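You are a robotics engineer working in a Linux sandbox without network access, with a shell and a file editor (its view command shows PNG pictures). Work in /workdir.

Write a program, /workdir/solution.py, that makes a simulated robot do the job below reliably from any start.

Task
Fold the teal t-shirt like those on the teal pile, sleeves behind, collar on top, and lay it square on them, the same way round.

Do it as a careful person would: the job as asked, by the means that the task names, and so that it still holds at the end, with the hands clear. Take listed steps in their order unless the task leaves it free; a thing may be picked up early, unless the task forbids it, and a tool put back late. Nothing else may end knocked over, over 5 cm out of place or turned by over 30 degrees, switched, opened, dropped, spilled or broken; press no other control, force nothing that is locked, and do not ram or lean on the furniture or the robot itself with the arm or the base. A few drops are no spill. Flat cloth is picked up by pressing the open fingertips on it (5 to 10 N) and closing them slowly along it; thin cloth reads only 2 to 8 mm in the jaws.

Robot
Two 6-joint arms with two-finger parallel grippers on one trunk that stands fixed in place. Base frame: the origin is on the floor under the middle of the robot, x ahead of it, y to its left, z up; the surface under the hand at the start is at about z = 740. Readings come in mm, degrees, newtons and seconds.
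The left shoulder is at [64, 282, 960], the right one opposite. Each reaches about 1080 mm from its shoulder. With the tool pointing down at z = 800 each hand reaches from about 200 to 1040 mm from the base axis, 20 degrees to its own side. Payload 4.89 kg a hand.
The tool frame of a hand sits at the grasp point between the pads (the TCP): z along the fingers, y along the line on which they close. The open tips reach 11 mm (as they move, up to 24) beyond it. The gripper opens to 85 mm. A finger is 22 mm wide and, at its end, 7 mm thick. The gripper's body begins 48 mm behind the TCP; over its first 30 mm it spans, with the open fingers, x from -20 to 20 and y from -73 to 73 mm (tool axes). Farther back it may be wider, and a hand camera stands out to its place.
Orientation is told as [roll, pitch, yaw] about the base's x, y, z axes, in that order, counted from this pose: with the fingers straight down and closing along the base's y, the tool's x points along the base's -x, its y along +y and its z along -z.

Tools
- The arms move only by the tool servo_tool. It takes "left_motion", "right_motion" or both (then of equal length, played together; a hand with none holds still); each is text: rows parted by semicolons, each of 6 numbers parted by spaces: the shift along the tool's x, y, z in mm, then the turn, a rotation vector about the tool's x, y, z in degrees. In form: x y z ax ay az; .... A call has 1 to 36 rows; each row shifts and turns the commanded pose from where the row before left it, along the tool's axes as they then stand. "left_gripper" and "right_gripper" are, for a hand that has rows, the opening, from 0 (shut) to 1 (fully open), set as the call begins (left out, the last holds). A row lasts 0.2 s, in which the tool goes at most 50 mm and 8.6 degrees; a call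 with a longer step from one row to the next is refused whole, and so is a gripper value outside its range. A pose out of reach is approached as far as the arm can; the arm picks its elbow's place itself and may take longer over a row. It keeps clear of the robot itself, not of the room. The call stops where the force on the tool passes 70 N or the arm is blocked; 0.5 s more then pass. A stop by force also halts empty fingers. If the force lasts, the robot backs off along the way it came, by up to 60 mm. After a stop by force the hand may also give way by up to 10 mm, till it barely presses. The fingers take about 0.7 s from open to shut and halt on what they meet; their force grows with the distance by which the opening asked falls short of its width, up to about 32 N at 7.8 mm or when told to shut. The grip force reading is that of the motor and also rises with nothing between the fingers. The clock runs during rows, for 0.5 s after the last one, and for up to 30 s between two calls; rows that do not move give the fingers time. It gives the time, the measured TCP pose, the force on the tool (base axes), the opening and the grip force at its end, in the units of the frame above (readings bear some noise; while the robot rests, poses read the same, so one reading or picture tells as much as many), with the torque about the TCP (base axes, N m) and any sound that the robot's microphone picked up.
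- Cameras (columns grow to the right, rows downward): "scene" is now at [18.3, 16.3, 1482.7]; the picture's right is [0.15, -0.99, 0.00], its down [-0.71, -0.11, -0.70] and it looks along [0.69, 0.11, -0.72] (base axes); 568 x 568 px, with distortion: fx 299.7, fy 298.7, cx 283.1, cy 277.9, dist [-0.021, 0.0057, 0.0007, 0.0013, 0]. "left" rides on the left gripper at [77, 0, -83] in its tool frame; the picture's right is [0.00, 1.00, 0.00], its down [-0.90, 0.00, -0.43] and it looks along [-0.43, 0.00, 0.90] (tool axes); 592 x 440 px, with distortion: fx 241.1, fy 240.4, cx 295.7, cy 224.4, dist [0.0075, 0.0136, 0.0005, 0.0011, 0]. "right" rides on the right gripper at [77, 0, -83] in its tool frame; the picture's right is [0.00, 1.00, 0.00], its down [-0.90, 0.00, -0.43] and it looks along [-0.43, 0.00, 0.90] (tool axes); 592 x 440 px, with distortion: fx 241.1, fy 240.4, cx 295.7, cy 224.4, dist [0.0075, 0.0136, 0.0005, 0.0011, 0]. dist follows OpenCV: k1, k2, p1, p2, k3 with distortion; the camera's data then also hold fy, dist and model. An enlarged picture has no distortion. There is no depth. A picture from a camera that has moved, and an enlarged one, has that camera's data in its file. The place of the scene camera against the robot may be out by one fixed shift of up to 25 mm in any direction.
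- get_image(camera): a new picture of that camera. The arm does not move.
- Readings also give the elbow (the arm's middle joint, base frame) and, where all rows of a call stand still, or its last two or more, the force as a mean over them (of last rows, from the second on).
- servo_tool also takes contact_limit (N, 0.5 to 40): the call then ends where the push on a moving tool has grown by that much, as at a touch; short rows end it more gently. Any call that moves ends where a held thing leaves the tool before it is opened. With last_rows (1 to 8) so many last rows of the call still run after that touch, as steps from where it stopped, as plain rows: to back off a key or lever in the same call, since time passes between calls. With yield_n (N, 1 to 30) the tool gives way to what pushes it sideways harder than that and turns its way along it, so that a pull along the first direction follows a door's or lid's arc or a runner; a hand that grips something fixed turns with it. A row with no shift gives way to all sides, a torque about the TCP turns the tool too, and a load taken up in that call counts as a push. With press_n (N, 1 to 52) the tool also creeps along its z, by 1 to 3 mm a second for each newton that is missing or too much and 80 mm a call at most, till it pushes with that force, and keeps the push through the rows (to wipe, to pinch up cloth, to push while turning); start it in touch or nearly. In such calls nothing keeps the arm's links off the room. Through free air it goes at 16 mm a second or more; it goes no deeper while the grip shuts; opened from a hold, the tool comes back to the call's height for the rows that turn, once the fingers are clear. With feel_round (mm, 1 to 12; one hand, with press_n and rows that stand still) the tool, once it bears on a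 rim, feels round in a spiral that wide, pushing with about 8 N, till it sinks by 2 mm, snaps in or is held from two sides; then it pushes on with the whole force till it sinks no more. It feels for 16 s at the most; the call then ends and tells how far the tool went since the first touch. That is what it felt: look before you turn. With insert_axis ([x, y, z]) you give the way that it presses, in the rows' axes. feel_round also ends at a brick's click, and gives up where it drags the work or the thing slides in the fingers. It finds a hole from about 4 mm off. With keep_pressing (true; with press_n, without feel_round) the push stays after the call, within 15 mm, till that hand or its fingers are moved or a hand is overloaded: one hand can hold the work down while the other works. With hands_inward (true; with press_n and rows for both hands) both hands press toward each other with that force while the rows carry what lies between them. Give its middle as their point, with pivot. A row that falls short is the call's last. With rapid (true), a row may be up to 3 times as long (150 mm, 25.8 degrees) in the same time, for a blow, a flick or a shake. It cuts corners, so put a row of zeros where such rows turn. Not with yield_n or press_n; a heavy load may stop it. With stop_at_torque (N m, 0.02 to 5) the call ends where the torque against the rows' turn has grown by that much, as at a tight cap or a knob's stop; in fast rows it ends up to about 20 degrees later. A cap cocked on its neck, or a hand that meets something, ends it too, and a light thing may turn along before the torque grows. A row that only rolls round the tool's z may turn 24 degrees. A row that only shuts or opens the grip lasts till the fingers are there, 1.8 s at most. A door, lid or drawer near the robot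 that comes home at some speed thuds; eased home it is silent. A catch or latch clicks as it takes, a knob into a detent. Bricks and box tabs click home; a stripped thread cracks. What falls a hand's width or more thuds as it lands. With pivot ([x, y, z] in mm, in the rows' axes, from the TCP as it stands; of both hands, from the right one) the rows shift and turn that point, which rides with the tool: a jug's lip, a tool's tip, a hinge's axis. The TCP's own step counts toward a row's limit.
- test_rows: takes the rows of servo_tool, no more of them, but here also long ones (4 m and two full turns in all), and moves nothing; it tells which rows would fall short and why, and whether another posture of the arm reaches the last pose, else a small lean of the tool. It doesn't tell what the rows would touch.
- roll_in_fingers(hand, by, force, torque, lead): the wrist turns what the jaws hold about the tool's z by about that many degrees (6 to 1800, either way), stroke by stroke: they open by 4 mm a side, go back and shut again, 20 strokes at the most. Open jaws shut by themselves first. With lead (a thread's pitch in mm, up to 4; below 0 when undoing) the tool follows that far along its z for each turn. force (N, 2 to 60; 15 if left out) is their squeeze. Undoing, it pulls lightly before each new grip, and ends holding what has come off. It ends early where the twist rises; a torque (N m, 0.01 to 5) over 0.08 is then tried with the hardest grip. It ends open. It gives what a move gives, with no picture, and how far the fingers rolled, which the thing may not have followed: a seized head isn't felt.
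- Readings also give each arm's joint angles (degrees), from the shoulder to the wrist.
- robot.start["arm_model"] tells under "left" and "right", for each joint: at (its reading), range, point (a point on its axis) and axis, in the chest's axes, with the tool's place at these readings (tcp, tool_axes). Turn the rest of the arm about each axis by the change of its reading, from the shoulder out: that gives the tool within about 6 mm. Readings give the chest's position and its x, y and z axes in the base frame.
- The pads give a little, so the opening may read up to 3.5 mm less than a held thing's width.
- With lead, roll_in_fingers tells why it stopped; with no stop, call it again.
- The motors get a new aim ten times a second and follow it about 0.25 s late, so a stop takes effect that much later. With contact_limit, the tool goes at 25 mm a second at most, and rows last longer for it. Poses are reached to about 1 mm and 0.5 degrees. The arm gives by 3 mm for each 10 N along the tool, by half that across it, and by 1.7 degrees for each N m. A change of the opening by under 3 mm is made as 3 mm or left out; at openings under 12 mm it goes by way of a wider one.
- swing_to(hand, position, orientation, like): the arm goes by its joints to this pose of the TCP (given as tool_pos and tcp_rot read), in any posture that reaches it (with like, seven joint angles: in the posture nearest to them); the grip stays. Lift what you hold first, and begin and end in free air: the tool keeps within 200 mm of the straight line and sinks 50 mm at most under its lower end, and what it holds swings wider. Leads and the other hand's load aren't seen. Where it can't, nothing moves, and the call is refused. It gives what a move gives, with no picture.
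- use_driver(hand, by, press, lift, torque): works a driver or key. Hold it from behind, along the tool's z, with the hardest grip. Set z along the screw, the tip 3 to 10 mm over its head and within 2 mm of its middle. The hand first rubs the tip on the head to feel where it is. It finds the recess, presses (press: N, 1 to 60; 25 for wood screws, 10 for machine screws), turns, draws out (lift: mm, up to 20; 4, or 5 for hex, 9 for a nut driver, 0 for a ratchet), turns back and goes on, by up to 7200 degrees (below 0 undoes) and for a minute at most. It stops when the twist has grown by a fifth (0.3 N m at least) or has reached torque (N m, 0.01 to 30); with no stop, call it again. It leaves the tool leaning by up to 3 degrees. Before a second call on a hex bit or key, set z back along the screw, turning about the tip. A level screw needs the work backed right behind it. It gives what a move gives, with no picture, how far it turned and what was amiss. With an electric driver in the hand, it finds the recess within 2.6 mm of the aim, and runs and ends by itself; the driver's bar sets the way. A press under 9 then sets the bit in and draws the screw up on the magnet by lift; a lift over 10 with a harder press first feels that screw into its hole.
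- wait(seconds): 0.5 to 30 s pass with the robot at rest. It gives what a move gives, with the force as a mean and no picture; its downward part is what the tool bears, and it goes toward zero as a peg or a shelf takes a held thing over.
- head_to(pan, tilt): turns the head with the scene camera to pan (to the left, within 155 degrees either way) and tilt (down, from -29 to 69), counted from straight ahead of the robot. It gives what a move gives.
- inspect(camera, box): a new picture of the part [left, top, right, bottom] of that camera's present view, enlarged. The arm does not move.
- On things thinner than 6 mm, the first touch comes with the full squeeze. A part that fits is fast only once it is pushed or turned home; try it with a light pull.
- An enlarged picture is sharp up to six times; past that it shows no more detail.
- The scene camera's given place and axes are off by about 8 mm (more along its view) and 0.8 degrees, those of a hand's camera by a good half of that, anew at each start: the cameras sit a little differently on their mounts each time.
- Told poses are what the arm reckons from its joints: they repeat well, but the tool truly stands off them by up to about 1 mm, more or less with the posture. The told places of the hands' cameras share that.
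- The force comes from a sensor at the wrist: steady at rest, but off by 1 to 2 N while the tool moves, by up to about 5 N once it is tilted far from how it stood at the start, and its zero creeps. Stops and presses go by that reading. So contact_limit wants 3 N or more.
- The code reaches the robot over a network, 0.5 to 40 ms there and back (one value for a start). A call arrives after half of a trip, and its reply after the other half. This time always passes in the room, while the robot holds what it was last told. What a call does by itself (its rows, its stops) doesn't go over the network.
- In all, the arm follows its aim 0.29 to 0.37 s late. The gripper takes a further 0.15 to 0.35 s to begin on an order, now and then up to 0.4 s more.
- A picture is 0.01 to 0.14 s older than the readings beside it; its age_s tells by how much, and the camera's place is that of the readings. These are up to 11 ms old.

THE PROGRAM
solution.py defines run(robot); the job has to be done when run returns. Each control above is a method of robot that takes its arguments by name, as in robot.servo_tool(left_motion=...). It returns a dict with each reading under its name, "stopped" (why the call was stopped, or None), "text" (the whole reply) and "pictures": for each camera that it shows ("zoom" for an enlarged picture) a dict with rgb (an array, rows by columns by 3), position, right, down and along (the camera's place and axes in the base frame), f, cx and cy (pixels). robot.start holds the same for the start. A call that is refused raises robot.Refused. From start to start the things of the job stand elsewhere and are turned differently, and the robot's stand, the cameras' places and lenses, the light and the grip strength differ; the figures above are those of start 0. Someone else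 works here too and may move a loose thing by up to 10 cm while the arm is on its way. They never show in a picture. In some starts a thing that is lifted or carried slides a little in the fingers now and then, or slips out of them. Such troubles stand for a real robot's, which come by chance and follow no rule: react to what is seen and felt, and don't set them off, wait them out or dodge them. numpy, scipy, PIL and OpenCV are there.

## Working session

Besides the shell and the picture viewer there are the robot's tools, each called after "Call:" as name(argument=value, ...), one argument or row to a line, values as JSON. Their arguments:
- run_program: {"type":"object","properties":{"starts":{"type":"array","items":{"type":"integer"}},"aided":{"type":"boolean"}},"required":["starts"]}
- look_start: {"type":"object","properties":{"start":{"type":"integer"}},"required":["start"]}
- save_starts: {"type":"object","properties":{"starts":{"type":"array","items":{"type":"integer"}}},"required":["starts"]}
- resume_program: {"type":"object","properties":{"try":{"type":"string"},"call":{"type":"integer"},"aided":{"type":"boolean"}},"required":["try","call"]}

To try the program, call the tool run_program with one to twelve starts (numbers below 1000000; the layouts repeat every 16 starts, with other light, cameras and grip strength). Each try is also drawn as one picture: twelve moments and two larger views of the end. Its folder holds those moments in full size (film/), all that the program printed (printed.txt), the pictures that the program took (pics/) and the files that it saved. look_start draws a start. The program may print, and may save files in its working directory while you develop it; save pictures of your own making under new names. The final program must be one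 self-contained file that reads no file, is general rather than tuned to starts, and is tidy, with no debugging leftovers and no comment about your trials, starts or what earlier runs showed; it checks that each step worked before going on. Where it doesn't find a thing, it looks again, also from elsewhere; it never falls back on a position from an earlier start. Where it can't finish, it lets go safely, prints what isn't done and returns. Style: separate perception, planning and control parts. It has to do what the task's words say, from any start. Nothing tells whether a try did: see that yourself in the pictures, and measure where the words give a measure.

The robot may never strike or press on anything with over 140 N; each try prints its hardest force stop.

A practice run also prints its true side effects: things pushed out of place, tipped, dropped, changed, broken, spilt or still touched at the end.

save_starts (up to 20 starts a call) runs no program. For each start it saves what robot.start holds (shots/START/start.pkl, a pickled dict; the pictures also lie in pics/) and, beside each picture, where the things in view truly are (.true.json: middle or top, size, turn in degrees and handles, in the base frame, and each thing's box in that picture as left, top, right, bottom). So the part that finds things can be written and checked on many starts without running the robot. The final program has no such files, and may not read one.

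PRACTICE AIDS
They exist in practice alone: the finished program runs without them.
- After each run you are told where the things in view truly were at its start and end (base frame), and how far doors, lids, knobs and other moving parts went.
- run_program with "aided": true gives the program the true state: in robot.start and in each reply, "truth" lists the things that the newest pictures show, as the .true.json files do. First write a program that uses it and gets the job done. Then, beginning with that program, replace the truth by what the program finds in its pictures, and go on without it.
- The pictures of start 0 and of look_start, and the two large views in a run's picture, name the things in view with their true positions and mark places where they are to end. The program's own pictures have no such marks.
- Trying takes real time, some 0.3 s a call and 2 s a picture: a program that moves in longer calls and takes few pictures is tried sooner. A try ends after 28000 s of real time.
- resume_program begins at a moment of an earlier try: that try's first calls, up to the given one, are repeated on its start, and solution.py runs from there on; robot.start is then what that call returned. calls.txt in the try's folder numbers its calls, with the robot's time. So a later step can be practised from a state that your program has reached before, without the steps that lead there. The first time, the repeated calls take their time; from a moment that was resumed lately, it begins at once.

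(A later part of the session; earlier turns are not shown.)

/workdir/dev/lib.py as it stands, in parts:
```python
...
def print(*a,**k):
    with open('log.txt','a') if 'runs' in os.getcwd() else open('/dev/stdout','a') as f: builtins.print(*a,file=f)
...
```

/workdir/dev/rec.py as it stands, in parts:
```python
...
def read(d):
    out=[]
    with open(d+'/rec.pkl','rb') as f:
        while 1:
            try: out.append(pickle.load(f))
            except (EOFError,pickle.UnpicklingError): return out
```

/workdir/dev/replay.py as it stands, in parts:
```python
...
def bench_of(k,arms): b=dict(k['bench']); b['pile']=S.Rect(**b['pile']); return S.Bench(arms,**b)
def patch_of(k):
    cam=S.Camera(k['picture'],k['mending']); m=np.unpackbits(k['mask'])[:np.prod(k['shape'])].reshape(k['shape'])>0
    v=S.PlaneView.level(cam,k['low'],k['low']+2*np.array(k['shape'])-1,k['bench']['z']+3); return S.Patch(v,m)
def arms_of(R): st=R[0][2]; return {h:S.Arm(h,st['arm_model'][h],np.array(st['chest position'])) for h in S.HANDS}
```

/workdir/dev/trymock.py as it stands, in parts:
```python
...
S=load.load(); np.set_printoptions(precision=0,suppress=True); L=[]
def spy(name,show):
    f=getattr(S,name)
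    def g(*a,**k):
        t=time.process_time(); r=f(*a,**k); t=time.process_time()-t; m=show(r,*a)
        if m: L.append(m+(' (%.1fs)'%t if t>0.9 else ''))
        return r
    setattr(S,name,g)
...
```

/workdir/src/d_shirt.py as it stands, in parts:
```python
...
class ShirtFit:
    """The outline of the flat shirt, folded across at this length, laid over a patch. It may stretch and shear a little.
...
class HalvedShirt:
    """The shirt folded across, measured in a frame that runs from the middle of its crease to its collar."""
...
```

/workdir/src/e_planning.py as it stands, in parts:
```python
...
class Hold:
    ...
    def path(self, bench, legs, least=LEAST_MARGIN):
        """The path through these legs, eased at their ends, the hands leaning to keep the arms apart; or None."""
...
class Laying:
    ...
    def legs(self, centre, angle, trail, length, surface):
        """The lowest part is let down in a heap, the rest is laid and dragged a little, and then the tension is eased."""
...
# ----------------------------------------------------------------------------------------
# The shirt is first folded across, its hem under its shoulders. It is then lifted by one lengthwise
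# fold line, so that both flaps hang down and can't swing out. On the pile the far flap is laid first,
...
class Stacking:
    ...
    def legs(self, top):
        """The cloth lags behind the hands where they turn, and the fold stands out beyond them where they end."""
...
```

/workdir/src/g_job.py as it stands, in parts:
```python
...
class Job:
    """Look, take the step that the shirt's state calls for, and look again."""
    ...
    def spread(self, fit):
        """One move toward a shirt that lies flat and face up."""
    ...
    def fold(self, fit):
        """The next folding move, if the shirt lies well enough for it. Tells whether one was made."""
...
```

```bash
cd /workdir; cat dev/trail.py dev/mock.py dev/mocksol.py dev/trymock.py dev/replay.py dev/view.py dev/rec.py
```

```text
import sys as _sys; _sys.path.insert(0,'/workdir/dev')
import rec as _rec, traceback as _tb, time as _time
LIMIT=3000
SNAPS=('down',)
def variant(no): pass
def main(job,R,no): job.run()
def run(robot):
    R=_rec.Rec(robot,LIMIT); no=_rec.startno(); variant(no); job=Job(R); body=job.body; scout=job.scout; G=globals()
    def wrap_(obj,name,after=None,before=None):
        f=obj[name] if isinstance(obj,dict) else getattr(obj,name)
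        def g(*a,**k):
            if before: before(*a,**k)
            r=f(*a,**k)
            if after: after(r,*a,**k)
            return r
        obj.__setitem__(name,g) if isinstance(obj,dict) else setattr(obj,name,g)
    def bench_(): return {k:(dict(v.__dict__) if k=='pile' else v) for k,v in job.bench.__dict__.items() if k!='arms'}
    def snap(tag):
        if tag not in SNAPS or job.moves[-1] not in ('across','stack'): return
        pts=np.array([tip_of(body.pose(h)) for h in body.holding()] or [[600,0,740]])
        pts=np.vstack([pts,np.c_[pts[:,:2],np.full(len(pts),740.)]])
        cam=body.close_up(body.picture(),pts,95); R.note('snap',what=tag+' '+job.moves[-1],picture=cam.picture,n=R.n)
    def seen(patch,*a,**k):
        if patch: R.note('seen',picture=patch.view.camera.picture,low=patch.view.low,shape=patch.mask.shape,mask=np.packbits(patch.mask),mending=body.mending,
               bench=bench_(),n=R.n,moves=list(job.moves),truth=R.truth,halved=job.halved)
    wrap_(scout,'shirt',seen)
    wrap_(scout,'hanging',lambda r,hold:R.note('snap',what='hang '+job.moves[-1],picture=r.view.camera.picture,n=R.n,station=hold.station,mending=body.mending))
    wrap_(scout,'check_pile',lambda r,*a,**k:_rec.log('PILE',np.round(job.bench.pile.centre),np.round([job.bench.pile.angle,job.bench.pile.length,job.bench.pile.width,job.bench.pile_top,job.bench.z],1)))
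    wrap_(scout,'from_above',lambda r,*a,**k:r and R.note('final',picture=r.view.camera.picture,bench=bench_(),truth=R.truth,n=R.n))
    wrap_(job,'take',before=lambda move,poses,*a:(_rec.log('MOVE',move),R.note('take',poses=poses,move=move)))
    wrap_(job,'recover',before=lambda *a,**k:_rec.log('TROUBLE',_sys.exc_info()[1]))
    wrap_(body,'let_go',before=lambda *a,**k:snap('down') if body.holding() else None)
    wrap_(body,'stretch',lambda r,*a,**k:snap('taut'))
    wrap_(HalvedShirt,'flaws',lambda r,*a:_rec.log('FLAWS',{k:round(float(v)) for k,v in r.items()}))
    wrap_(G,'stack_flaws',lambda r,*a:_rec.log('FINAL',{k:np.round(float(v)) for k,v in r.items()}))
    wrap_(G,'plan_stackings',lambda r,b:_rec.log('WAYS',[(w.side,w.collar_hand[0],int(w.cost),np.round(w.pile.centre-b.pile.centre).astype(int).tolist()) for w in r]))
    wrap_(ShirtFit,'__init__',lambda r,s,patch,*a,**k:(_rec.log('FIT share %.2f up %d area %d %s'%(s.share,s.face_up,patch.area/1000,np.round(s.params,2).tolist())),a and R.note('fit',outline=s.place(s.points),share=s.share,up=s.face_up,params=s.params)))
    for name in ('plan_halving','plan_stack','plan_edge','plan_spreading_lay','plan_showing','plan_push'):
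        wrap_(G,name,lambda r,*a,name=name,**k:None if r else _rec.log('NONE',name))
    try: main(job,R,no)
    except _rec.TimeUp: _rec.log('TIME UP')
    except Exception: _rec.log(_tb.format_exc())
    _rec.log('MOVES',job.moves)
"""crude offline robot: perfect kinematics, one-sheet PBD cloth without self collision, flat-shaded pictures"""
import pickle,json,numpy as np,cv2,time
from scipy.spatial.transform import Rotation
LAY={0:(280,700,-340),1:(245,770,-270),2:(435,600,-420),3:(385,490,-420),4:(405,530,-350),5:(490,510,-380),6:(405,590,-280),7:(385,690,-330),8:(445,660,-400),9:(195,890,0),10:(200,1030,120),11:(410,620,-380),12:(275,620,-360),13:(450,470,-420),14:(240,850,-190),15:(295,690,-240)}
class Refused(Exception): pass
class Cloth:
    def __init__(s,S,h=24.):
        out=np.vstack([S.HALF_SHIRT,S.HALF_SHIRT[:0:-1]*[1,-1]]).astype('f4')
        from scipy.spatial import Delaunay
        b=[]
        for a,c in zip(out,np.roll(out,-1,0)):
            n=max(1,int(round(np.linalg.norm(c-a)/h))); b+=[a+(c-a)*i/n for i in range(n)]
        g=[(x,y+(i%2)*h/2) for i,x in enumerate(np.arange(-700,0,h*.87)) for y in np.arange(-400,400,h)]
        g=[p for p in g if cv2.pointPolygonTest(out,(float(p[0]),float(p[1])),True)>h*.55]
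        s.rest=np.vstack([b,g]).astype(float); T=Delaunay(s.rest).simplices
        T=np.array([t for t in T if cv2.pointPolygonTest(out,tuple(float(v) for v in s.rest[t].mean(0)),True)>1]); s.T=T
        E={}
        for t in T:
            for i in range(3): E.setdefault(tuple(sorted((t[i],t[(i+1)%3]))),[]).append(t[(i+2)%3])
        s.E=np.array(list(E)); s.B=np.array([v for v in E.values() if len(v)==2])
        import scipy.sparse as sp, scipy.sparse.linalg as sl
        s.n=n=len(s.rest); s.all=np.vstack([s.E,s.B]); m=len(s.all)
        s.D=sp.csr_matrix((np.r_[np.ones(m),-np.ones(m)],(np.r_[np.arange(m),np.arange(m)],np.r_[s.all[:,0],s.all[:,1]])),shape=(m,n))
        s.w=np.r_[np.full(len(s.E),40.),np.full(len(s.B),0.5)]; s.L=np.linalg.norm(s.D@s.rest,axis=1)
        s.A=(sp.eye(n)+s.D.T@sp.diags(s.w)@s.D).tocsc(); s.Dw=(s.D.T@sp.diags(s.w)).tocsr(); s.key=None
        c=s.rest[T].mean(1); s.orange=(np.abs(c[:,0]+163)<22)&(np.abs(c[:,1])<24); s.white=(np.abs(c[:,0]+240)<16)&(np.abs(c[:,1])<45)
        s.up=np.sign(np.cross(np.c_[s.rest[T[:,1]]-s.rest[T[:,0]],np.zeros(len(T))],np.c_[s.rest[T[:,2]]-s.rest[T[:,0]],np.zeros(len(T))])[:,2])
    def step(s,pins,ground,dt=0.02):
        import scipy.sparse as sp, scipy.sparse.linalg as sl
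        key=tuple(sorted(pins))
        if key!=s.key:
            d=np.zeros(s.n); d[list(key)]=500; s.pd=d; s.lu=sl.splu((s.A+sp.diags(d)).tocsc()); s.key=key
        tgt=np.zeros((s.n,3))
        for i,p in pins.items(): tgt[i]=p*500
        y=s.x+s.v*dt*0.93+[0,0,-9810*dt*dt]; x=y.copy(); lam=np.zeros((s.n,3)); g=ground(s.x)
        for it in range(9):
            d=s.D@x; d*=(s.L/np.maximum(np.linalg.norm(d,axis=1),1e-6))[:,None]
            x=s.lu.solve(y+lam+s.Dw@d+tgt)
            lam[:,2]=np.maximum(lam[:,2]+g-x[:,2],0)
            t=lam[:,:2]-(x-s.x)[:,:2]; nt=np.linalg.norm(t,axis=1); lam[:,:2]=t*np.minimum(1,0.7*lam[:,2]/np.maximum(nt,1e-9))[:,None]
        x[:,2]=np.maximum(x[:,2],g); s.v=(x-s.x)/dt; s.x=x
class Mock:
    Refused=Refused
    def __init__(s,S,no,flat=None):
        s.S=S; st=pickle.load(open(f'/workdir/shots/{no}/start.pkl','rb')); s.start=st; s.r=dict(st); s.r['pictures']={}
        tr=json.load(open(f'/workdir/shots/{no}/pics/000_scene.true.json'))['things']
        if not any(t['name'].startswith('folded') for t in tr):
            import glob
            for f in glob.glob(f'/workdir/shots/{no%16}/pics/*.true.json')+glob.glob(f'/workdir/shots/{no%16+16}/pics/*.true.json'): tr+=json.load(open(f))['things']
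        P=[t for t in tr if t['name'].startswith('folded')]; near,left,pl=LAY[no%16]
        s.pile=S.Rect(np.array(P[0]['centre'][:2],float),P[0]['yaw']+90,364,281) if P else S.Rect(np.array([near+335.,pl-160]),0,364,281)
        s.pile.angle=S.wrap(s.pile.angle,180); s.home=s.pile.centre.copy()
        s.low=np.array([near,left-1500.]); s.high=np.array([near+750.,left])
        s.eye=np.array(st['pictures']['scene']['position']); s.head=list(st['head pan, tilt']); s.clock=0.
        ch=np.array(st['chest position']); s.arms={h:S.Arm(h,st['arm_model'][h],ch) for h in S.HANDS}
        s.p={h:np.array(st[h+'_tool_pos'],float) for h in S.HANDS}
        s.ax={h:Rotation.from_euler('xyz',st[h+'_tcp_rot'],degrees=True).as_matrix()@S.FINGERS_DOWN for h in S.HANDS}
        s.w={h:85. for h in S.HANDS}; s.held={h:{} for h in S.HANDS}; s.yaw={h:0. for h in S.HANDS}
        s.c=c=Cloth(S); heap=np.array([t for t in tr if t['name']=='teal t-shirt'][0]['centre'][:2]); rng=np.random.default_rng(no)
        if flat is not None: c.x=S.at_height(S.turned(c.rest-S.SHIRT_MIDDLE,flat[2])+flat[:2],742)
        else:
            q=S.turned(c.rest-S.SHIRT_MIDDLE,rng.uniform(0,360))
            for k in range(3):
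                n=S.heading(rng.uniform(0,360)); d=q@n-np.percentile(q@n,62); q=q-2*np.maximum(d,0)[:,None]*n
            c.x=S.at_height(q-q.mean(0)+heap,745)+rng.normal(0,.5,(c.n,3))
        c.v=np.zeros_like(c.x); s.awake=True; s.film=[]; s.tick(0.4); s.warn=[]
    def ground(s,x):
        g=np.where(np.minimum(x[:,:2]-s.low,s.high-x[:,:2]).min(1)>0,742.,0.)
        g=np.where((s.pile.depth(x[:,:2])>0)&(x[:,2]>765),778.,g)
        return np.where(x[:,2]<g-25,0,g)
    def tip(s,h): return s.p[h]+s.S.tip_reach(s.w[h])*s.ax[h][:,2]
    def tick(s,t):
        for _ in range(int(round(t/0.02))):
            pins={i:s.tip(h)+s.ax[h]@o for h in s.held for i,o in s.held[h].items()}
            if pins or s.awake:
                s.c.step(pins,s.ground); s.awake=bool(pins) or np.abs(s.c.v).max()>30
            s.clock+=0.02
    def reply(s,stopped=None,force=None,**k):
        r=dict(s.r,stopped=stopped,clock=round(s.clock,1),**k); r['head pan, tilt']=list(s.head)
        for h in s.p:
            r[h+'_tool_pos']=s.p[h].tolist(); r[h+'_tcp_rot']=Rotation.from_matrix(s.ax[h]@s.S.FINGERS_DOWN).as_euler('xyz',degrees=True).tolist()
            r[h+'_gripper_width']=4. if s.held[h] else s.w[h]; r[h+'_contact_force']=[0,0,(force or {}).get(h,0)]
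        return r
    def surface(s,p): return 776 if s.pile.depth(p[:2])>0 else 740
    def servo_tool(s,rapid=False,contact_limit=None,press_n=None,**k):
        S=s.S; rows={h:np.array([[float(v) for v in r.split()] for r in k[h+'_motion'].split(';')]) for h in S.HANDS if h+'_motion' in k}
        assert len({len(r) for r in rows.values()})==1 and all(len(r)<=36 for r in rows.values())
        for h,r in rows.items():
            m=3 if rapid else 1
            if np.linalg.norm(r[:,:3],axis=1).max()>50*m or np.linalg.norm(r[:,3:],axis=1).max()>8.6*m: raise Refused('row too long')
            if rapid and press_n: raise Refused('rapid press')
        for h in S.HANDS:
            if h+'_gripper' in k:
                assert h in rows; w=k[h+'_gripper']*85
                if w<1 and s.w[h]>1:
                    s.w[h]=0; t=s.tip(h); d=np.linalg.norm(s.c.x-t,axis=1); s.tick(0.8)
                    s.held[h]={i:s.ax[h].T@(s.c.x[i]-t)*0.6 for i in np.flatnonzero(d<21)}
                elif w>=1: s.awake|=bool(s.held[h]); s.held[h]={}
                s.w[h]=w
        for j in range(len(next(iter(rows.values())))):
            p0={h:(s.p[h].copy(),s.ax[h].copy()) for h in rows}
            for f in np.arange(1,11)/10:
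                for h,r in rows.items():
                    s.p[h]=p0[h][0]+p0[h][1]@r[j,:3]*f; s.ax[h]=p0[h][1]@Rotation.from_rotvec(r[j,3:]*f,degrees=True).as_matrix()
                    t=s.tip(h)
                    if contact_limit and t[2]<=s.surface(t): return s.reply('touch')
                    if s.w[h]>60 and t[2]<760:
                        for e in (-1,1):
                            q=t[:2]+e*46*s.ax[h][:2,1]; d=s.pile.depth(q)+11
                            if d>0:
                                v=S.unit((p0[h][1]@r[j,:3])[:2])
                                for _ in range(40):
                                    if s.pile.depth(q)+11>0: s.pile.centre=s.pile.centre+v; s.c.x[s.c.x[:,2]>770,:2]+=v
                    elif t[2]<s.surface(t)-6: s.warn.append(f'{h} rams {t.round()}'); return s.reply('force')
                if contact_limit and all(s.held.values()):
                    a,b=(list(s.held[h]) for h in S.HANDS)
                    if np.linalg.norm(s.tip('left')-s.tip('right'))>np.linalg.norm(s.c.rest[a][:,None]-s.c.rest[b],axis=2).min()+18: return s.reply('taut')
                s.tick(0.02)
            for h in rows:
                s.yaw[h]=S.pose_of(s.p[h],s.ax[h],s.yaw[h])[3]
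            P={h:S.pose_of(s.p[h],s.ax[h],s.yaw[h]) for h in S.HANDS}; m=S.Bench(s.arms,s.low,s.high,740).margin(P)
            if m<-10: s.warn.append(f't={s.clock:.0f} margin {m:.0f} {[p.round().astype(int).tolist() for p in P.values()]}')
            L,R=(s.p[h] for h in S.HANDS)
            if (s.awake or min(L[2],R[2])<800) and j%3==2: s.snap()
        s.tick(0.5)
        return s.reply(force={h:7 for h in rows if s.tip(h)[2]<s.surface(s.tip(h))+12})
    def snap(s):
        pic=s.cam([0,45],np.array([-200,0,1700.]),420); im=s.render(pic,True); cv2.putText(im,'%.0f'%s.clock,(5,40),0,1.4,(255,255,0),3); s.film.append(cv2.resize(im[130:480,:,::-1],None,fx=.45,fy=.45,interpolation=cv2.INTER_AREA)); cv2.putText(s.film[-1],'%.0f'%s.clock,(3,14),0,.5,(0,255,255),1)
    def head_to(s,pan,tilt): s.head=[pan,tilt]; s.tick(1); return s.reply()
    def cam(s,head,eye,f=300):
        p,t=np.radians(head); al=np.array([np.cos(p)*np.cos(t),np.sin(p)*np.cos(t),-np.sin(t)]); r=np.array([np.sin(p),-np.cos(p),0])
        return dict(position=eye,right=r,down=np.cross(al,r),along=al,f=f,cx=283.5,cy=283.5,rgb=np.zeros((568,568,3),'u1'))
    def render(s,pic,hands=False):
        S=s.S; cam=S.Camera(pic); im=np.full((568,568,3),120,'u1')
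        def fill(pts,col):
            p=(np.asarray(pts,float)-cam.position)@cam.axes; uv=cam.middle+cam.focal*p[:,:2]/np.maximum(p[:,2:],30)
            cv2.fillPoly(im,[np.round(uv*8).astype('i4')],col,cv2.LINE_8,3)
        fill(S.at_height([s.low,[s.low[0],s.high[1]],s.high,[s.high[0],s.low[1]]],740),(200,200,200))
        C=s.pile.corners()
        for i in range(4): fill([[*C[i],740],[*C[i-1],740],[*C[i-1],776],[*C[i],776]],(25,70,72))
        fill(S.at_height(C,776),(30,90,92))
        fill(S.at_height(S.Rect(s.pile.place([6,0]),s.pile.angle,40,44).corners(),776),(200,140,50)); fill(S.at_height(S.Rect(s.pile.place([-60,0]),s.pile.angle,12,80).corners(),776),(180,185,185))
        c=s.c; X=c.x[c.T]; n=np.cross(X[:,1]-X[:,0],X[:,2]-X[:,0])*c.up[:,None]; n/=np.linalg.norm(n,axis=1,keepdims=True)+1e-9
        front=(n*(cam.position-X.mean(1))).sum(1)>0
        for i in np.argsort(X[:,:,2].mean(1)+12*front):
            col=(200,140,50) if front[i] and c.orange[i] else (180,185,185) if front[i] and c.white[i] else np.array((34,100,102) if front[i] else (28,85,87))*(0.75+.25*abs(n[i,2]))
            fill(X[i],tuple(float(v) for v in col))
        if hands:
            for h,col in zip(S.HANDS,((255,0,0),(0,0,255))):
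                t=s.tip(h); uv=cam.project(np.array([t,t-200*s.ax[h][:,2]])).astype(int); cv2.line(im,tuple(uv[0]),tuple(uv[1]),col,4)
        return im
    def get_image(s,camera):
        pic=s.view(camera); pic['rgb']=s.render(pic); return {'stopped':None,'pictures':{camera:pic}}
    def view(s,camera):
        if camera=='scene': return s.cam(s.head,s.eye)
        A=s.ax[camera]; return dict(s.cam(s.head,s.p[camera]+A@[77,0,-83]),right=A@[0,1,0],down=A@[-.902,0,-.431],along=A@[-.431,0,.902])
    def inspect(s,camera,box):
        pic=s.view(camera); l,t,r,b=box; assert r>l and b>t; k=568/max(r-l,b-t)
        pic.update(f=300*k,cx=(283.5-l+.5)*k-.5,cy=(283.5-t+.5)*k-.5); pic['rgb']=s.render(pic)[:int((b-t)*k),:int((r-l)*k)]
        return {'stopped':None,'pictures':{'zoom':pic}}
    def result(s):
        q=s.pile.local(s.c.x[:,:2]); neck=q[np.argmin(np.linalg.norm(s.c.rest-[-15,0],axis=1))]
        return 'x %.0f..%.0f y %.0f..%.0f neck %s pile moved %.0f'%(q[:,0].min(),q[:,0].max(),q[:,1].min(),q[:,1].max(),neck.round(),np.linalg.norm(s.pile.centre-s.home))
import sys,os; sys.path.insert(0,'/workdir/dev')
import load,mock
S=load.load(open('/workdir/solution.py').read()); no=int(sys.argv[1]); d=f'/tmp/m_start{no}'; os.system(f'rm -rf {d}; mkdir {d}'); os.chdir(d)
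M=mock.Mock(S,no); S.run(M); print(M.result(),M.warn[:3]); os.system("grep -v '^#' log.txt | cut -c1-170")
import sys,time,traceback,os; sys.path.insert(0,'/workdir/dev')
import numpy as np,cv2,load,mock
S=load.load(); np.set_printoptions(precision=0,suppress=True); L=[]
def spy(name,show):
    f=getattr(S,name)
    def g(*a,**k):
        t=time.process_time(); r=f(*a,**k); t=time.process_time()-t; m=show(r,*a)
        if m: L.append(m+(' (%.1fs)'%t if t>0.9 else ''))
        return r
    setattr(S,name,g)
spy('plan_first_fold',lambda r,*a:'F1 %s'%(r and '%.0f %s'%(r[0],r[1][-1][1][[0,1,3]])))
spy('plan_packet',lambda r,*a:'packet %s'%(r and r[-1][1][[0,1,3]]))
spy('plan_pile_goal',lambda r,*a:'goal %s'%r.centre if not any('goal' in l for l in L) else None)
spy('plan_tuck',lambda r,*a:None if r else 'NO TUCK')
spy('plan_strip_lift',lambda r,*a:None if r else 'NO LIFT')
spy('plan_pinches',lambda r,b,g,*a:None if r or len(g)<2 else 'nopinch %s'%np.ravel([v[0] for v in g.values()]))
spy('plan_edge',lambda r,*a:'edge %s'%(r and r[0]))
spy('plan_spreading_lay',lambda r,*a:'lay %s'%(r and r[-1][1][[0,1,3]]))
spy('plan_showing',lambda r,*a:None if r else 'NO SHOW')
fl=S.Strip.flaws
def flaws(s,w): r=fl(s,w); L.append('flaws %s'%np.array(list(r.values()))); return r
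S.Strip.flaws=flaws
fo=S.ShirtFit.fold_offset
def fo2(s,side): r=fo(s,side); L.append('offset %.0f share %.2f'%(r,s.share)); return r
S.ShirtFit.fold_offset=fo2
for no in map(int,sys.argv[2:]):
    flat=None; L.clear()
    if sys.argv[1]!='heap':
        near,left,pl=mock.LAY[no%16]; flat=np.array([near+300,min(left-380,pl+480),float(sys.argv[1])])
    M=mock.Mock(S,no,flat); job=S.Job(M); t=time.time(); S.MOST_STEPS=int(os.environ.get('N',10)); S.STRIP_TOLERANCE=160
    rec=job.recover
    def recover(*a):
        L.append('TROUBLE %s %s'%(job.moves[-1:],sys.exc_info()[1])); rec(*a)
    job.recover=recover
    try: job.run()
    except KeyboardInterrupt: pass
    except Exception: traceback.print_exc()
    print(no,mock.LAY[no%16][0],job.moves,'clock %.0f real %.0f'%(M.clock,time.time()-t),M.result(),M.warn[:2],len(M.warn),'\n    ','; '.join(L),flush=True)
    M.snap(); F=M.film; F=[F[i] for i in np.unique(np.linspace(0,len(F)-1,48).astype(int))]
    cv2.imwrite(f'/tmp/mock{no}.png',load.tile(F,6))
# replay recorded looks through the current perception+planning (no motion)
import sys,glob,time; sys.path.insert(0,'/workdir/dev')
import rec,load,numpy as np,cv2
S=load.load(); np.set_printoptions(precision=0,suppress=True)
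def bench_of(k,arms): b=dict(k['bench']); b['pile']=S.Rect(**b['pile']); return S.Bench(arms,**b)
def patch_of(k):
    cam=S.Camera(k['picture'],k['mending']); m=np.unpackbits(k['mask'])[:np.prod(k['shape'])].reshape(k['shape'])>0
    v=S.PlaneView.level(cam,k['low'],k['low']+2*np.array(k['shape'])-1,k['bench']['z']+3); return S.Patch(v,m)
def arms_of(R): st=R[0][2]; return {h:S.Arm(h,st['arm_model'][h],np.array(st['chest position'])) for h in S.HANDS}
# view.py run_dir out [kinds] [first:last] : sheet of what the program saw and did
import sys; sys.path.insert(0,'/workdir/dev')
import rec,load,numpy as np,cv2
S=load.load()
def frames(d,kinds=('seen','snap','final'),size=300,gain=1.25):
    R=rec.read(d); out=[]; last=None; n=0
    for name,k,r in R:
        if name=='note:seen':
            b=k['bench']; cam=S.Camera(k['picture'],k['mending']); m=np.unpackbits(k['mask'])[:np.prod(k['shape'])].reshape(k['shape'])
            c=k['low']+2*np.array([(a.min()+a.max())/2 for a in np.nonzero(m)]); v=S.PlaneView.level(cam,c-470,c+470,b['z']+3); im=load.show(v,gain)
            o=cv2.findContours(m,cv2.RETR_EXTERNAL,cv2.CHAIN_APPROX_NONE)[0][0][:,0,::-1]*2+k['low']
            load.poly(im,v,[b['low'],[b['low'][0],b['high'][1]],b['high'],[b['high'][0],b['low'][1]]],(255,128,0))
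            last=[im,v,'#%d'%k['n'],False]
            if 'seen' in kinds: out.append(last)
        elif name=='note:fit' and last and not last[3]:
            load.poly(last[0],last[1],k['outline'],(0,255,255) if k['up'] else (255,0,255)); last[2]+=' %.2f'%k['share']
        elif name=='note:take' and last:
            for h,p in k['poses'].items():
                t=S.tip_of(p)[:2]; a=S.axes_of(p)[:2,1]*20; load.poly(last[0],last[1],[t-a,t+a],(0,0,255) if h=='left' else (0,160,255),th=4)
            last[2]+=' '+k['move']; last[3]=True
        elif name[5:] in ('snap','final') and name[5:] in kinds:
            out.append([np.clip(k['picture']['rgb'][...,::-1]*gain,0,255).astype('u1'),None,'#%s %s'%(k.get('n',''),k.get('what','final'))])
    ims=[]
    for o in out:
        f=size/max(o[0].shape[:2]); im=cv2.resize(o[0],None,fx=f,fy=f,interpolation=cv2.INTER_AREA)
        cv2.rectangle(im,(0,0),(8*len(o[2]),14),(0,0,0),-1); cv2.putText(im,o[2],(2,11),0,0.42,(255,255,255),1); ims.append(im)
    return ims
if __name__=='__main__':
    a=sys.argv; kinds=a[2].split(',') if len(a)>2 else ('seen','snap','final'); size=int(a[4]) if len(a)>4 else 260; ims=[]
    for d in a[1].split(','):
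        f=frames('/workdir/runs/'+d,kinds,size); ims+=eval('f[%s]'%a[3]) if len(a)>3 else f
    cv2.imwrite('/tmp/o.png',load.tile(ims,1820//size)); print(len(ims))
"""recording proxy for development runs"""
import os,time,pickle,builtins,traceback,numpy as np
def startno():
    try: return int(os.getcwd().split('start')[-1].split('_')[0])
    except ValueError: return int(os.environ.get('START',0))
def log(*a):
    with open('log.txt','a') as f: builtins.print(*a,file=f)
class TimeUp(BaseException): pass
class Rec:
    def __init__(s,robot,limit=1e9):
        s._r=robot; s.start=robot.start; s.Refused=robot.Refused; s.t0=time.time(); s.n=0; s.limit=limit
        s.truth=robot.start.get('truth'); s.f=open('rec.pkl','wb'); pickle.dump(('start',{},dict(robot.start)),s.f); s.clock=robot.start.get('clock')
    def note(s,tag,**k): pickle.dump(('note:'+tag,k,None),s.f); s.f.flush()
    def __getattr__(s,name):
        def call(**k):
            if time.time()-s.t0>s.limit: raise TimeUp()
            t=time.time()
            try: r=getattr(s._r,name)(**k)
            except s.Refused as e:
                log('REFUSED',name,e); pickle.dump((name,k,{'refused':str(e)}),s.f); raise
            s.n+=1; pickle.dump((name,k,dict(r)),s.f); s.f.flush()
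            if r.get('truth'): s.truth=r['truth']
            s.clock=r.get('clock',s.clock)
            m='#%d %s %.0f/%.0f t=%s'%(s.n,name[:5],time.time()-t,time.time()-s.t0,r.get('clock',''))
            if name=='servo_tool':
                m+=' '+','.join(o for o in k if not o.startswith(('left','right','rapid')))
                for h in('left','right'):
                    if h+'_motion' in k: m+=' |%s%s%s F%s w%.1f g%.0f'%(h[0].upper(),np.round(r[h+'_tool_pos']).astype(int).tolist(),np.round(r[h+'_tcp_rot']).astype(int).tolist(),np.round(r.get(h+'_mean force',r[h+'_contact_force']),1).tolist(),r[h+'_gripper_width'],r[h+'_finger_force'])
                m=m.replace(', ',',')
            if r.get('stopped'): m+=' STOP '+r['stopped'][:90]
            log(m); return r
        return call
def read(d):
    out=[]
    with open(d+'/rec.pkl','rb') as f:
        while 1:
            try: out.append(pickle.load(f))
            except (EOFError,pickle.UnpicklingError): return out
```

```bash
cd /workdir; sed -n 268,318p src/e_planning.py; cat dev/ed.py dev/build.py dev/load.py
```

```text
        np.arange(-10, 191, 10) if two else np.arange(0, 360, 15), list(sides)))
    centre, along, trail = joined(x, y), heading(angle), heading(angle + 90 * side)
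    line = angle if two else np.full(len(angle), 90.0)
    (_, above), _, (_, end), _ = laying.legs(centre, line, trail, length, bench.z)
    possible = np.ones(len(centre), bool)
    for stations in (above, end):
        for hand, place in hold.places(stations).items():
            possible &= (norm(place - bench.arms[hand].base) < 1080) & (place[:, 0] > 170)
    for place in hold.places(end).values():
        possible &= (bench.on_table(place) > 15) & (bench.pile.depth(place) < -55)

    def placing(picks):
        return lambda point: centre[picks] + min(point[0], length - laying.heaped) * trail[picks] + point[1] * along[picks]

    picks = np.flatnonzero(possible)
    rim = np.array([placing(picks)(point) for point in evenly(hull_of(outline), 110)])
    room = bench.room(rim, laying.overhang).min(0)
    cost = 2 * shortfall(room, 15) + 0.4 * shortfall(bench.on_table(rim), 0).mean(0)
    cost += 0.003 * norm(rim.mean(0) - bench.middle()) ** 2 + np.where(side[picks] > 0, sides.get(1, 0), sides.get(-1, 0))
    picks, cost = picks[room > -50], cost[room > -50]
    for most, more in ((4000, lambda i: 0.5 * bench.effort(hold.poses(bench, end[i]))),
                       (2500, lambda i: 2 * shortfall(bench.margin(hold.poses(bench, above[i])), 15)),
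                       (1500, lambda i: later_cost(placing(i)))):
        best = np.argsort(cost)[:most]
        picks, cost = picks[best], cost[best] + (more(picks[best]) if len(best) else 0)
    for i in np.argsort(cost)[np.unique(np.geomspace(1, max(len(cost), 1), 9).astype(int) - 1)[:len(cost)]]:
        legs = hold.route(bench, laying.legs(centre[picks[i]], line[picks[i]], trail[picks[i]], length, bench.z), 0.0)
        if legs:
            return cost[i], legs
    return None


# ----------------------------------------------------------------------------------------
# Planning: spreading the shirt
# ----------------------------------------------------------------------------------------

WRONG_FACE_COST = 15000.0


def plan_loose_lay(bench, hold, outline, sides, later_cost):
    """Like plan_lay, but where the cloth is too long for the room, its lowest part is left in a heap."""
    plans = []
    for heaped, cost in ((0, 0), (70, 5000), (180, 20000), (350, 80000)):
        if not plans or min(plan[0] for plan in plans) > cost:
            laying = Laying(45, LAY * 1.2, 10, 110, heaped) if len(hold.twist) == 2 else Laying(45, CARRY, 0, -20, heaped)
            plan = plan_lay(bench, hold, outline, sides, later_cost, laying)
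            plans += [(plan[0] + cost, plan[1])] if plan else []
    return min(plans, key=lambda plan: plan[0], default=None)


def corner_grasp(patch, corner):
def sub(path,old,new,count=1):
    s=open(path).read(); assert old in s,(path,old[:70]); open(path,'w').write(s.replace(old,new,count))
def between(path,a,b,new):
    s=open(path).read(); i=s.index(a); j=s.index(b,i) if b else len(s); open(path,'w').write(s[:i]+new+s[j:])
A,G,C,D,E,F,J=('/workdir/src/'+n+'.py' for n in 'a_head b_geometry c_perception d_shirt e_planning f_control g_job'.split())
import sys; sys.path.insert(0,'/workdir/dev')
from load import source
t=source().rstrip('\n')+'\n'
if len(sys.argv)>1: t+='\n'+open(sys.argv[1]).read()
open('/workdir/solution.py','w').write(t); compile(t,'s','exec'); print(len(t.splitlines()),'lines')
import glob,types,sys,pickle,numpy as np,cv2
def source(): return ''.join(open(f).read() for f in sorted(glob.glob('/workdir/src/*.py')))
def load(text=None):
    m=types.ModuleType('S'); sys.modules['S']=m; text=text or source()
    import linecache; linecache.cache['<S>']=(len(text),None,text.splitlines(True),'<S>')
    exec(compile(text,'<S>','exec'),m.__dict__); return m
def show(view,gain=1.0): return np.ascontiguousarray(np.clip(view.colour*gain*view.seen[...,None],0,255).astype('u1')[::-1,::-1,::-1])
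def pix(view,pts):
    c=(np.asarray(pts,float)-view.low)/2.0; H,W=view.seen.shape
    return np.stack([W-1-c[...,1],H-1-c[...,0]],-1)
def poly(im,view,pts,col,closed=True,th=1): cv2.polylines(im,[np.round(pix(view,pts)*4).astype('i4')],closed,col,th,cv2.LINE_AA,2)
def dot(im,view,p,col,r=4): cv2.circle(im,tuple(int(v) for v in pix(view,p)),r,col,-1)
def tile(ims,cols,size=None):
    if size: ims=[cv2.resize(i,None,fx=size/i.shape[1],fy=size/i.shape[1],interpolation=cv2.INTER_AREA) for i in ims]
    H=max(i.shape[0] for i in ims); W=max(i.shape[1] for i in ims)
    S=np.zeros((H*((len(ims)+cols-1)//cols),W*cols,3),np.uint8)
    for i,im in enumerate(ims): S[i//cols*H:i//cols*H+im.shape[0],i%cols*W:i%cols*W+im.shape[1]]=im
    return S
```

```bash
cd /workdir; python3 - <<'E'
s=open('dev/trymock.py').read()
a=s.index("spy('plan_first_fold'"); b=s.index("for no in map")
s=s[:a]+'''spy('plan_halving',lambda r,*a:'halve %s'%(r and r[1][-1][1][[0,1,3]]))
spy('plan_stack',lambda r,b,h,w:'stack %s %s %s %s'%(bool(r),w.side,w.collar_hand,w.pile.centre-b.pile.centre))
spy('plan_pinches',lambda r,b,g,*a:None if r or len(g)<2 else 'nopinch %s'%np.ravel([v[0] for v in g.values()]))
spy('plan_edge',lambda r,*a:'edge %s'%(r and r[0]))
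spy('plan_spreading_lay',lambda r,*a:'lay %s'%(r and r[-1][1][[0,1,3]]))
spy('plan_showing',lambda r,*a:None if r else 'NO SHOW')
spy('plan_push',lambda r,*a:'push %s'%(r and (r[0],r[2]),))
spy('stack_flaws',lambda r,*a:'final %s'%np.array(list(r.values())))
fl=S.HalvedShirt.flaws
def flaws(s,*w): r=fl(s,*w); L.append('flaws %s'%np.array(list(r.values()))); return r
S.HalvedShirt.flaws=flaws
'''+s[b:]
s=s.replace("S.STRIP_TOLERANCE=160","S.FOLD_TOLERANCE=float(os.environ.get('TOL',60)); S.MOST_STACKINGS=1")
open('dev/trymock.py','w').write(s)
E
export OMP_NUM_THREADS=1; (timeout 560 python3 dev/trymock.py 0 0 1 2 3 4 5 6 7 > /tmp/a.txt 2>&1 & timeout 560 python3 dev/trymock.py 0 8 9 10 11 12 13 14 15 > /tmp/b.txt 2>&1; wait); cut -c1-600 /tmp/a.txt /tmp/b.txt
```

```text
Not done: the shirt on the pile is off the middle.
0 280 ['across', 'push', 'stack'] clock 113 real 22 x -172..197 y -148..200 neck [178.  14.] pile moved 2 [] 0 
     nopinch [551. -67. 548. 353.]; halve [403. 168.  90.]; flaws [-31.  50.  13.   3.   4.]; stack True -1 right [-33.  94.]; push ('right', array([-33.,  94.])); flaws [-32.  49.  12.   2.   3.]; stack True -1 right [0. 0.]; final [13. 57.]; push ('right', array([ 31., -90.]))
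Not done: the shirt on the pile is off the middle.
1 245 ['across', 'stack'] clock 96 real 17 x -164..182 y -146..155 neck [181.  18.] pile moved 0 [] 0 
     nopinch [511.   0. 511. 421.]; halve [401. 232.  80.]; flaws [-28.  35.   5.   2.   4.]; stack True -1 right [0. 0.]; final [15. 30.]
Not done: the shirt on the pile is off the middle.
2 435 ['across', 'push', 'stack'] clock 116 real 22 x -176..179 y -147..347 neck [ 50. 260.] pile moved 2 [] 0 
     nopinch [ 702. -148.  699.  274.]; halve [493. 200.  90.]; flaws [-38.  42.   3.   1.  -9.]; stack True -1 right [-140.  243.]; push ('right', array([-140.,  243.])); flaws [-34.  42.   6.   2.  -7.]; stack True -1 right [0. 0.]; final [ 8. 46.]; push ('right', array([ 138., -237.]))
Not done: the shirt on the pile is off the middle.
3 385 ['across', 'push', 'stack'] clock 116 real 24 x -165..160 y -149..379 neck [117.  14.] pile moved 1 [] 0 
     nopinch [ 652. -150.  653.  271.]; halve [539. 264.  60.]; flaws [-33.  39.   4.  -4.   2.]; stack True -1 right [-60. 243.]; push ('right', array([-60., 243.])); flaws [-31.  37.   4.  -3.   4.]; stack True -1 right [0. 0.]; final [14. 30.]; push ('right', array([  59., -238.]))
Not done: the shirt on the pile is off the middle.
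4 405 ['across', 'push', 'stack'] clock 111 real 26 x -161..194 y -151..148 neck [187.  28.] pile moved 1 [] 0 
     nopinch [670. -80. 664. 344.]; halve [559. 232.  70.]; flaws [-38.  39.   1.   1.   4.]; stack True -1 right [-22. 128.]; push ('right', array([-22., 128.])); flaws [-33.  39.   4.  -1.   3.]; stack True -1 right [0. 0.]; final [10. 26.]; push ('right', array([  22., -125.]))
Not done: the shirt isn't folded and on the pile.
5 490 ['across', 'trouble', 'across', 'trouble', 'across', 'trouble', 'across', 'trouble', 'across', 'trouble', 'across', 'trouble', 'across', 'trouble', 'across', 'trouble', 'across', 'trouble', 'across', 'trouble'] clock 144 real 35 x -331..312 y 270..984 neck [288. 636.] pile moved 0 ['right rams [ 820. -660.  770.]'] 1 
     nopinch [702. -41. 700. 365.]; halve [375. 200.  90.]; TROUBLE ['across'] the fingers caught no cloth; nopinch [697. -41. 704. 365.]; halve [375. 200.  90.]; TROUBLE ['across'] the fingers caught no cloth; nopinch [700. -43. 703. 364.]; halve [375. 200.  90.]; TROUBLE ['across'] the fingers caught no cloth; nopinch [698. -43. 701. 365.]; halve [375. 200.  90.]; TROUBLE ['across'] the fingers caught no cloth; nopinch [701. -43. 699. 363.]; halve [375. 200.  90.]; TROUBLE ['across'] the fingers caught no cloth; nopinch [702. -43. 696. 363.]; halve [375. 200.  90.]; TROUBLE ['across'] the fi
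Not done: the shirt on the pile is off the middle.
6 405 ['across', 'ends', 'apex', 'shoulder and shoulder', 'across', 'push', 'stack'] clock 191 real 40 x -181..178 y -138..265 neck [125.  16.] pile moved 1 [] 0 
     nopinch [678.  -7. 675. 412.]; halve [465. 232.  80.]; edge None; lay [1009.   72.   90.]; edge None; nopinch [438. 273. 944. 379.]; lay [977.   8.  70.]; nopinch [ 895. -214.  904.  359.]; nopinch [ 895. -214. 1036.  235.]; nopinch [528. 400. 904. 359.]; edge shoulder and shoulder (1.1s); lay [1009.   72.   80.]; nopinch [641. -59. 756. 355.]; halve [433. 232.  90.]; flaws [-9. 30. 15.  1.  8.]; stack True -1 right [-47. 121.]; push ('right', array([-47., 121.])); flaws [-15.  23.   6.   0.  11.]; stack True -1 right [0. 0.]; final [ 8. 46.]; push ('right', array([  45., -116.]))
Not done: the shirt on the pile is off the middle.
7 385 ['across', 'push', 'stack'] clock 112 real 21 x -168..180 y -150..321 neck [133. 196.] pile moved 2 [] 0 
     nopinch [648. -58. 649. 364.]; halve [475. 232.  90.]; flaws [-41.  41.   0.   2.  -8.]; stack True -1 right [-43. 185.]; push ('right', array([-43., 185.])); flaws [-38.  41.   2.   1.  -8.]; stack True -1 right [0. 0.]; final [ 7. 26.]; push ('right', array([  43., -181.]))
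Not done: the shirt on the pile is off the middle.
8 445 ['across', 'push', 'stack'] clock 115 real 22 x -158..185 y -154..386 neck [184. 258.] pile moved 1 [] 0 
     nopinch [ 713. -129.  710.  294.]; halve [471. 232.  90.]; flaws [-34.  44.   7.   2.   4.]; stack True -1 right [-22. 249.]; push ('right', array([-22., 249.])); flaws [-35.  44.   6.   1.   4.]; stack True -1 right [0. 0.]; final [13. 49.]; push ('right', array([  22., -244.]))
Not done: the shirt on the pile is off the middle.
9 195 ['across', 'stack'] clock 112 real 19 x -204..192 y -140..151 neck [171.  45.] pile moved 4 [] 0 
     push ('left', array([   0., -140.])); nopinch [466. 270. 464. 691.]; halve [415. 236. 100.]; flaws [-32.  58.  18.   2.   8.]; nopinch [426. 396. 700. 419.]; stack False 1 right [0. 0.]; stack True -1 right [0. 0.]; final [10. 64.]; push ('right', array([  0., 138.]))
Not done: the shirt on the pile is off the middle.
10 200 ['across', 'stack'] clock 112 real 23 x -162..195 y -154..150 neck [179.  22.] pile moved 2 [] 0 
     push ('left', array([  -0., -190.])); nopinch [473. 391. 466. 814.]; halve [389. 330.  80.]; flaws [-33.  46.   9.   0.   3.]; nopinch [718. 413. 452. 475.]; stack False 1 left [0. 0.]; stack True -1 right [0. 0.]; final [16. 55.]; push ('right', array([ -0., 188.]))
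Not done: the shirt on the pile is off the middle.
11 410 ['across', 'push', 'stack'] clock 114 real 20 x -166..257 y -151..379 neck [175.  19.] pile moved 1 [] 0 
     nopinch [ 679. -107.  677.  314.]; halve [467. 264.  80.]; flaws [-35.  46.   8.   1.   3.]; stack True -1 right [ 13. 250.]; push ('right', array([ 13., 250.])); flaws [-34.  50.  11.   1.   4.]; stack True -1 right [0. 0.]; final [13. 60.]; push ('right', array([ -13., -245.]))
Not done: the shirt on the pile is off the middle.
12 275 ['across', 'push', 'stack'] clock 113 real 22 x -163..202 y -148..225 neck [177.  18.] pile moved 1 [] 0 
     nopinch [544. -89. 538. 331.]; halve [397. 200.  70.]; flaws [-34.  54.  14.   4.   4.]; stack True -1 right [51. 86.]; push ('right', array([51., 86.])); flaws [-34.  54.  14.   3.   3.]; stack True -1 right [0. 0.]; final [ 8. 58.]; push ('right', array([-50., -83.]))
Not done: the shirt on the pile is off the middle.
13 450 ['across', 'push', 'stack'] clock 117 real 27 x -170..195 y -141..131 neck [190.  17.] pile moved 1 ['right rams [ 820. -620.  770.]'] 1 
     nopinch [ 715. -147.  716.  272.]; halve [667. 328.  30.]; flaws [-33.  40.   5.  -1.   4.]; stack True -1 right [  4. 250.]; push ('right', array([  4., 250.])); flaws [-34.  38.   3.   1.   7.]; stack True -1 right [0. 0.]; final [14. 34.]; push ('right', array([  -3., -245.]))
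Not done: the shirt on the pile is sticking out.
Not done: the shirt on the pile is off the middle.
14 240 ['across', 'ends', 'across', 'stack'] clock 133 real 29 x -203..195 y -152..148 neck [141.  14.] pile moved 0 [] 0 
     nopinch [510.  83. 514. 502.]; halve [395. 244.  90.]; edge None; lay [875. 276.  90.]; nopinch [569.  62. 582. 492.]; halve [395. 244.  90.]; flaws [-42.  44.   1.   0. -11.]; stack True -1 right [0. 0.]; final [22. 78.]
Not done: the shirt on the pile is off the middle.
15 295 ['across', 'push', 'shoulder and shoulder', 'apex', 'hem and shoulder', 'across', 'stack'] clock 190 real 45 x -267..195 y -135..147 neck [172.  28.] pile moved 2 [] 0 
     nopinch [567.  31. 566. 451.]; halve [419. 264. 100.]; flaws [-34.  56.  15.   3.   6.]; stack True -1 right [-14. 129.]; push ('right', array([-14., 129.])); nopinch [750. 126. 698. 473.]; edge shoulder and shoulder; lay [419. 328.  70.]; nopinch [518. 531. 755. 455.]; nopinch [755. 455. 518. 531.]; lay [387. 264.  90.]; nopinch [854. 233. 429. 608.]; nopinch [429. 608. 871. 392.]; nopinch [871. 392. 429. 608.]; nopinch [624. -39. 854. 233.]; edge hem and shoulder; lay [899. 200.  80.]; nopinch [482. 276. 860. 226.]; halve [419. 232. 100.]; flaws [10.  9. 13.  2.  4.]; stack True -1 righ
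```

```bash
cd /workdir; ls runs; cat > /tmp/rp.py <<'E'
import sys; sys.path.insert(0,'/workdir/dev')
from replay import *
import traceback
class Fake: pass
for d in sys.argv[1:]:
    R=rec.read(d); arms=arms_of(R); out=[]
    for name,k,r in R:
        if name!='note:seen': continue
        if any(m in('first fold','second fold','fold 1','fold 2') or 'fold' in m for m in k['moves'][-1:]): continue
        job=S.Job.__new__(S.Job); job.scout=Fake(); job.scout.bench=bench_of(k,arms); job.moves=list(k['moves']); job.halved=False; job.on_pile=False; job.pile_home=None
        did=[]
        job.lift_and_lay=lambda m,p:did.append(m); job.take_taut=lambda m,p,*a:did.append(m); job.lay=lambda legs,*a:did.append(str(legs[-1][1][[0,1,3]]))
        t=time.process_time()
        try:
            fit=S.ShirtFit(patch_of(k))
            if not job.fold(fit): job.spread(fit)
        except S.Trouble as e: did.append('TROUBLE %s'%e)
        except Exception: traceback.print_exc()
        out.append('#%d %.2f%s %dk %s (%.1fs)'%(k['n'],fit.share,'U' if fit.face_up else '',fit.patch.area/1000,' '.join(did),time.process_time()-t))
    print(d[-7:],'; '.join(out),flush=True)
E
export OMP_NUM_THREADS=1; L=(runs/010_*); (python3 /tmp/rp.py ${L[@]:0:6} > /tmp/a.txt 2>&1 & python3 /tmp/rp.py ${L[@]:6} > /tmp/b.txt 2>&1; wait); cat /tmp/a.txt /tmp/b.txt
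```

```text
002_start0
003_start0
004_start0
004_start6
005_start0
005_start1
005_start11
005_start12
005_start15
005_start2
005_start3
005_start4
005_start5
005_start6
005_start7
005_start8
007_start0
007_start1
007_start10
007_start13
007_start14
007_start15
007_start2
007_start3
007_start4
007_start5
007_start7
007_start9
008_start16
008_start17
008_start18
008_start19
008_start21
008_start23
008_start25
008_start26
008_start28
008_start29
008_start30
008_start31
009_start0
009_start1
009_start10
009_start13
009_start14
009_start18
009_start21
009_start3
009_start4
009_start7
009_start8
009_start9
010_start32
010_start33
010_start34
010_start35
010_start36
010_start37
010_start38
010_start39
010_start40
010_start41
010_start42
010_start46
011_start9
012_start10
013_start39
014_start39
015_start39
016_start39
017_start33
start32 #45 0.09 53k one corner (0.3s); #62 0.26 115k ends (0.5s); #79 0.10U 125k apex (0.5s); #96 0.47 203k hem and hem (0.6s); #113 0.32U 203k apex (0.4s); #130 0.88U 331k across [635. 200. 160.] (1.2s); #150 0.68U 278k apex (0.9s); #169 0.50U 204k hem and shoulder (0.6s)
start33 #43 0.15 49k one corner (0.4s); #60 0.30 112k ends (0.4s); #77 0.56U 242k shoulder and shoulder (1.2s); #94 0.84U 301k across [393. 232.  80.] (1.3s); #111 0.88U 314k across [585. 296. 170.] (1.2s); #131 0.64U 270k hem and shoulder (1.4s); #150 0.45 190k apex (0.4s)
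start34 #45 0.12 58k one corner (0.3s); #62 0.09U 104k ends (0.5s); #78 0.52U 201k hem and shoulder (0.7s); #95 0.77U 301k shoulder and shoulder (1.8s); #115 0.65U 277k apex (1.1s); #134 0.39U 198k apex (0.5s); #150 0.26U 150k apex (0.5s); #167 0.39 201k apex (0.5s); #184 0.35 205k apex (0.5s); #201 0.34 224k one corner (0.5s); #218 0.30 133k ends (0.5s); #235 0.51 221k shoulder and shoulder (0.7s)
start35 #45 0.17 54k one corner (0.3s)
start36 #45 0.19 57k one corner (0.4s); #62 0.25 84k ends (0.4s); #74 0.19U 84k one corner (0.4s); #91 0.29 118k ends (0.4s); #108 0.50 200k hem and shoulder (1.3s); #125 0.75U 316k hem and shoulder (1.6s); #142 0.66 307k apex (0.5s); #159 0.81U 313k across [545. 200.  70.] (1.3s); #179 0.62U 284k one corner (1.1s); #198 0.50U 196k apex (0.6s); #214 0.31U 134k apex (0.4s); #231 0.24 107k ends (0.4s); #247 0.39U 251k apex (0.5s)
start37 #45 0.18 56k one corner (0.3s); #61 0.20 72k ends (0.4s); #78 0.58 182k hem and hem (0.6s); #95 0.72U 288k across [805. 264. 130.] (1.3s); #108 0.72U 289k across [805. 200. 140.] (1.3s); #125 0.76U 297k across [837. 232. 130.] (1.4s); #145 0.64U 274k one corner (1.2s); #164 0.16U 180k apex (0.6s); #180 0.21U 123k apex (0.4s); #197 0.28 118k ends (0.4s); #214 0.38 196k apex (0.5s); #231 0.52U 254k apex (0.5s); #248 0.36U 266k apex (0.5s)
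start38 #45 0.15 56k one corner (0.4s); #62 0.11U 105k ends (0.5s); #79 0.60 221k hem and cuff (1.7s); #96 0.73U 300k across [513. 264.  70.] (1.3s); #113 0.91U 323k across [705.   8.  40.] (1.0s); #134 0.44 144k apex (0.5s); #151 0.45U 251k apex (0.5s); #168 0.92U 326k across [705.   8.  40.] (1.1s); #189 0.44 139k apex (0.4s); #206 0.81U 296k hem and shoulder (1.0s); #226 0.60U 276k apex (1.0s); #245 0.41U 190k one corner (0.5s)
start39 #45 0.14 55k one corner (0.4s); #62 0.30 107k ends (0.4s); #78 0.48 172k apex (0.4s); #95 0.61U 291k across [513. 200.  80.] (1.2s); #115 0.44U 262k one corner (0.4s); #134 0.39U 185k apex (0.4s); #150 0.18 137k apex (0.3s); #167 0.24U 92k ends (0.3s); #184 0.45 197k apex (0.4s); #201 0.67 257k apex (0.5s); #218 0.56U 244k apex (0.5s)
start40 #44 0.15 54k one corner (0.3s); #61 0.29 106k ends (0.5s); #74 0.26 106k one corner (0.5s); #91 0.12U 137k ends (0.5s); #108 0.50U 227k shoulder and shoulder (1.6s); #125 0.69 304k shoulder and shoulder (1.0s); #142 0.67 285k hem and shoulder (1.2s); #159 0.63 265k hem and shoulder (0.7s); #176 0.93U 321k across [757. 168. 150.] (1.2s); #196 0.62U 271k hem and cuff (2.0s); #215 0.44 201k apex (0.6s)
start41 #45 0.12 50k one corner (0.2s); #62 0.28 88k ends (0.3s); #79 0.57U 242k apex (0.9s); #96 0.83U 314k hem and hem (2.5s); #115 0.62U 269k apex (1.2s); #134 0.53U 205k hem and shoulder (0.8s)
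start42 #45 0.17 53k one corner (0.4s); #62 0.35 110k ends (0.5s); #79 0.27 156k apex (0.5s); #101 0.32 134k ends (0.5s); #118 0.58U 252k shoulder and shoulder (1.4s); #136 0.63 134k apex (0.5s); #154 0.77 169k one corner (0.6s); #171 0.25 96k ends (0.5s); #187 0.55 224k shoulder and shoulder (0.8s); #205 0.64U 156k one corner (1.1s); #220 0.63U 155k one corner (1.2s); #234 0.63U 154k one corner (1.1s); #251 0.27U 123k ends (0.5s)
start46 #44 0.11 54k one corner (0.3s); #61 0.29 95k ends (0.4s); #82 0.31 90k ends (0.4s); #98 0.45 205k shoulder and shoulder (0.9s); #115 0.79U 302k across [363. 232.  70.] (1.0s); #132 0.26 105k ends (0.4s); #154 0.32 129k ends (0.5s); #171 0.54U 220k shoulder and shoulder (0.7s); #188 0.89U 305k across [587. 296. 170.] (1.1s); #205 0.91U 324k across [395. 232.  90.] (0.9s); #224 0.64U 268k shoulder and shoulder (1.6s); #243 0.46U 207k shoulder and shoulder (1.2s)
```

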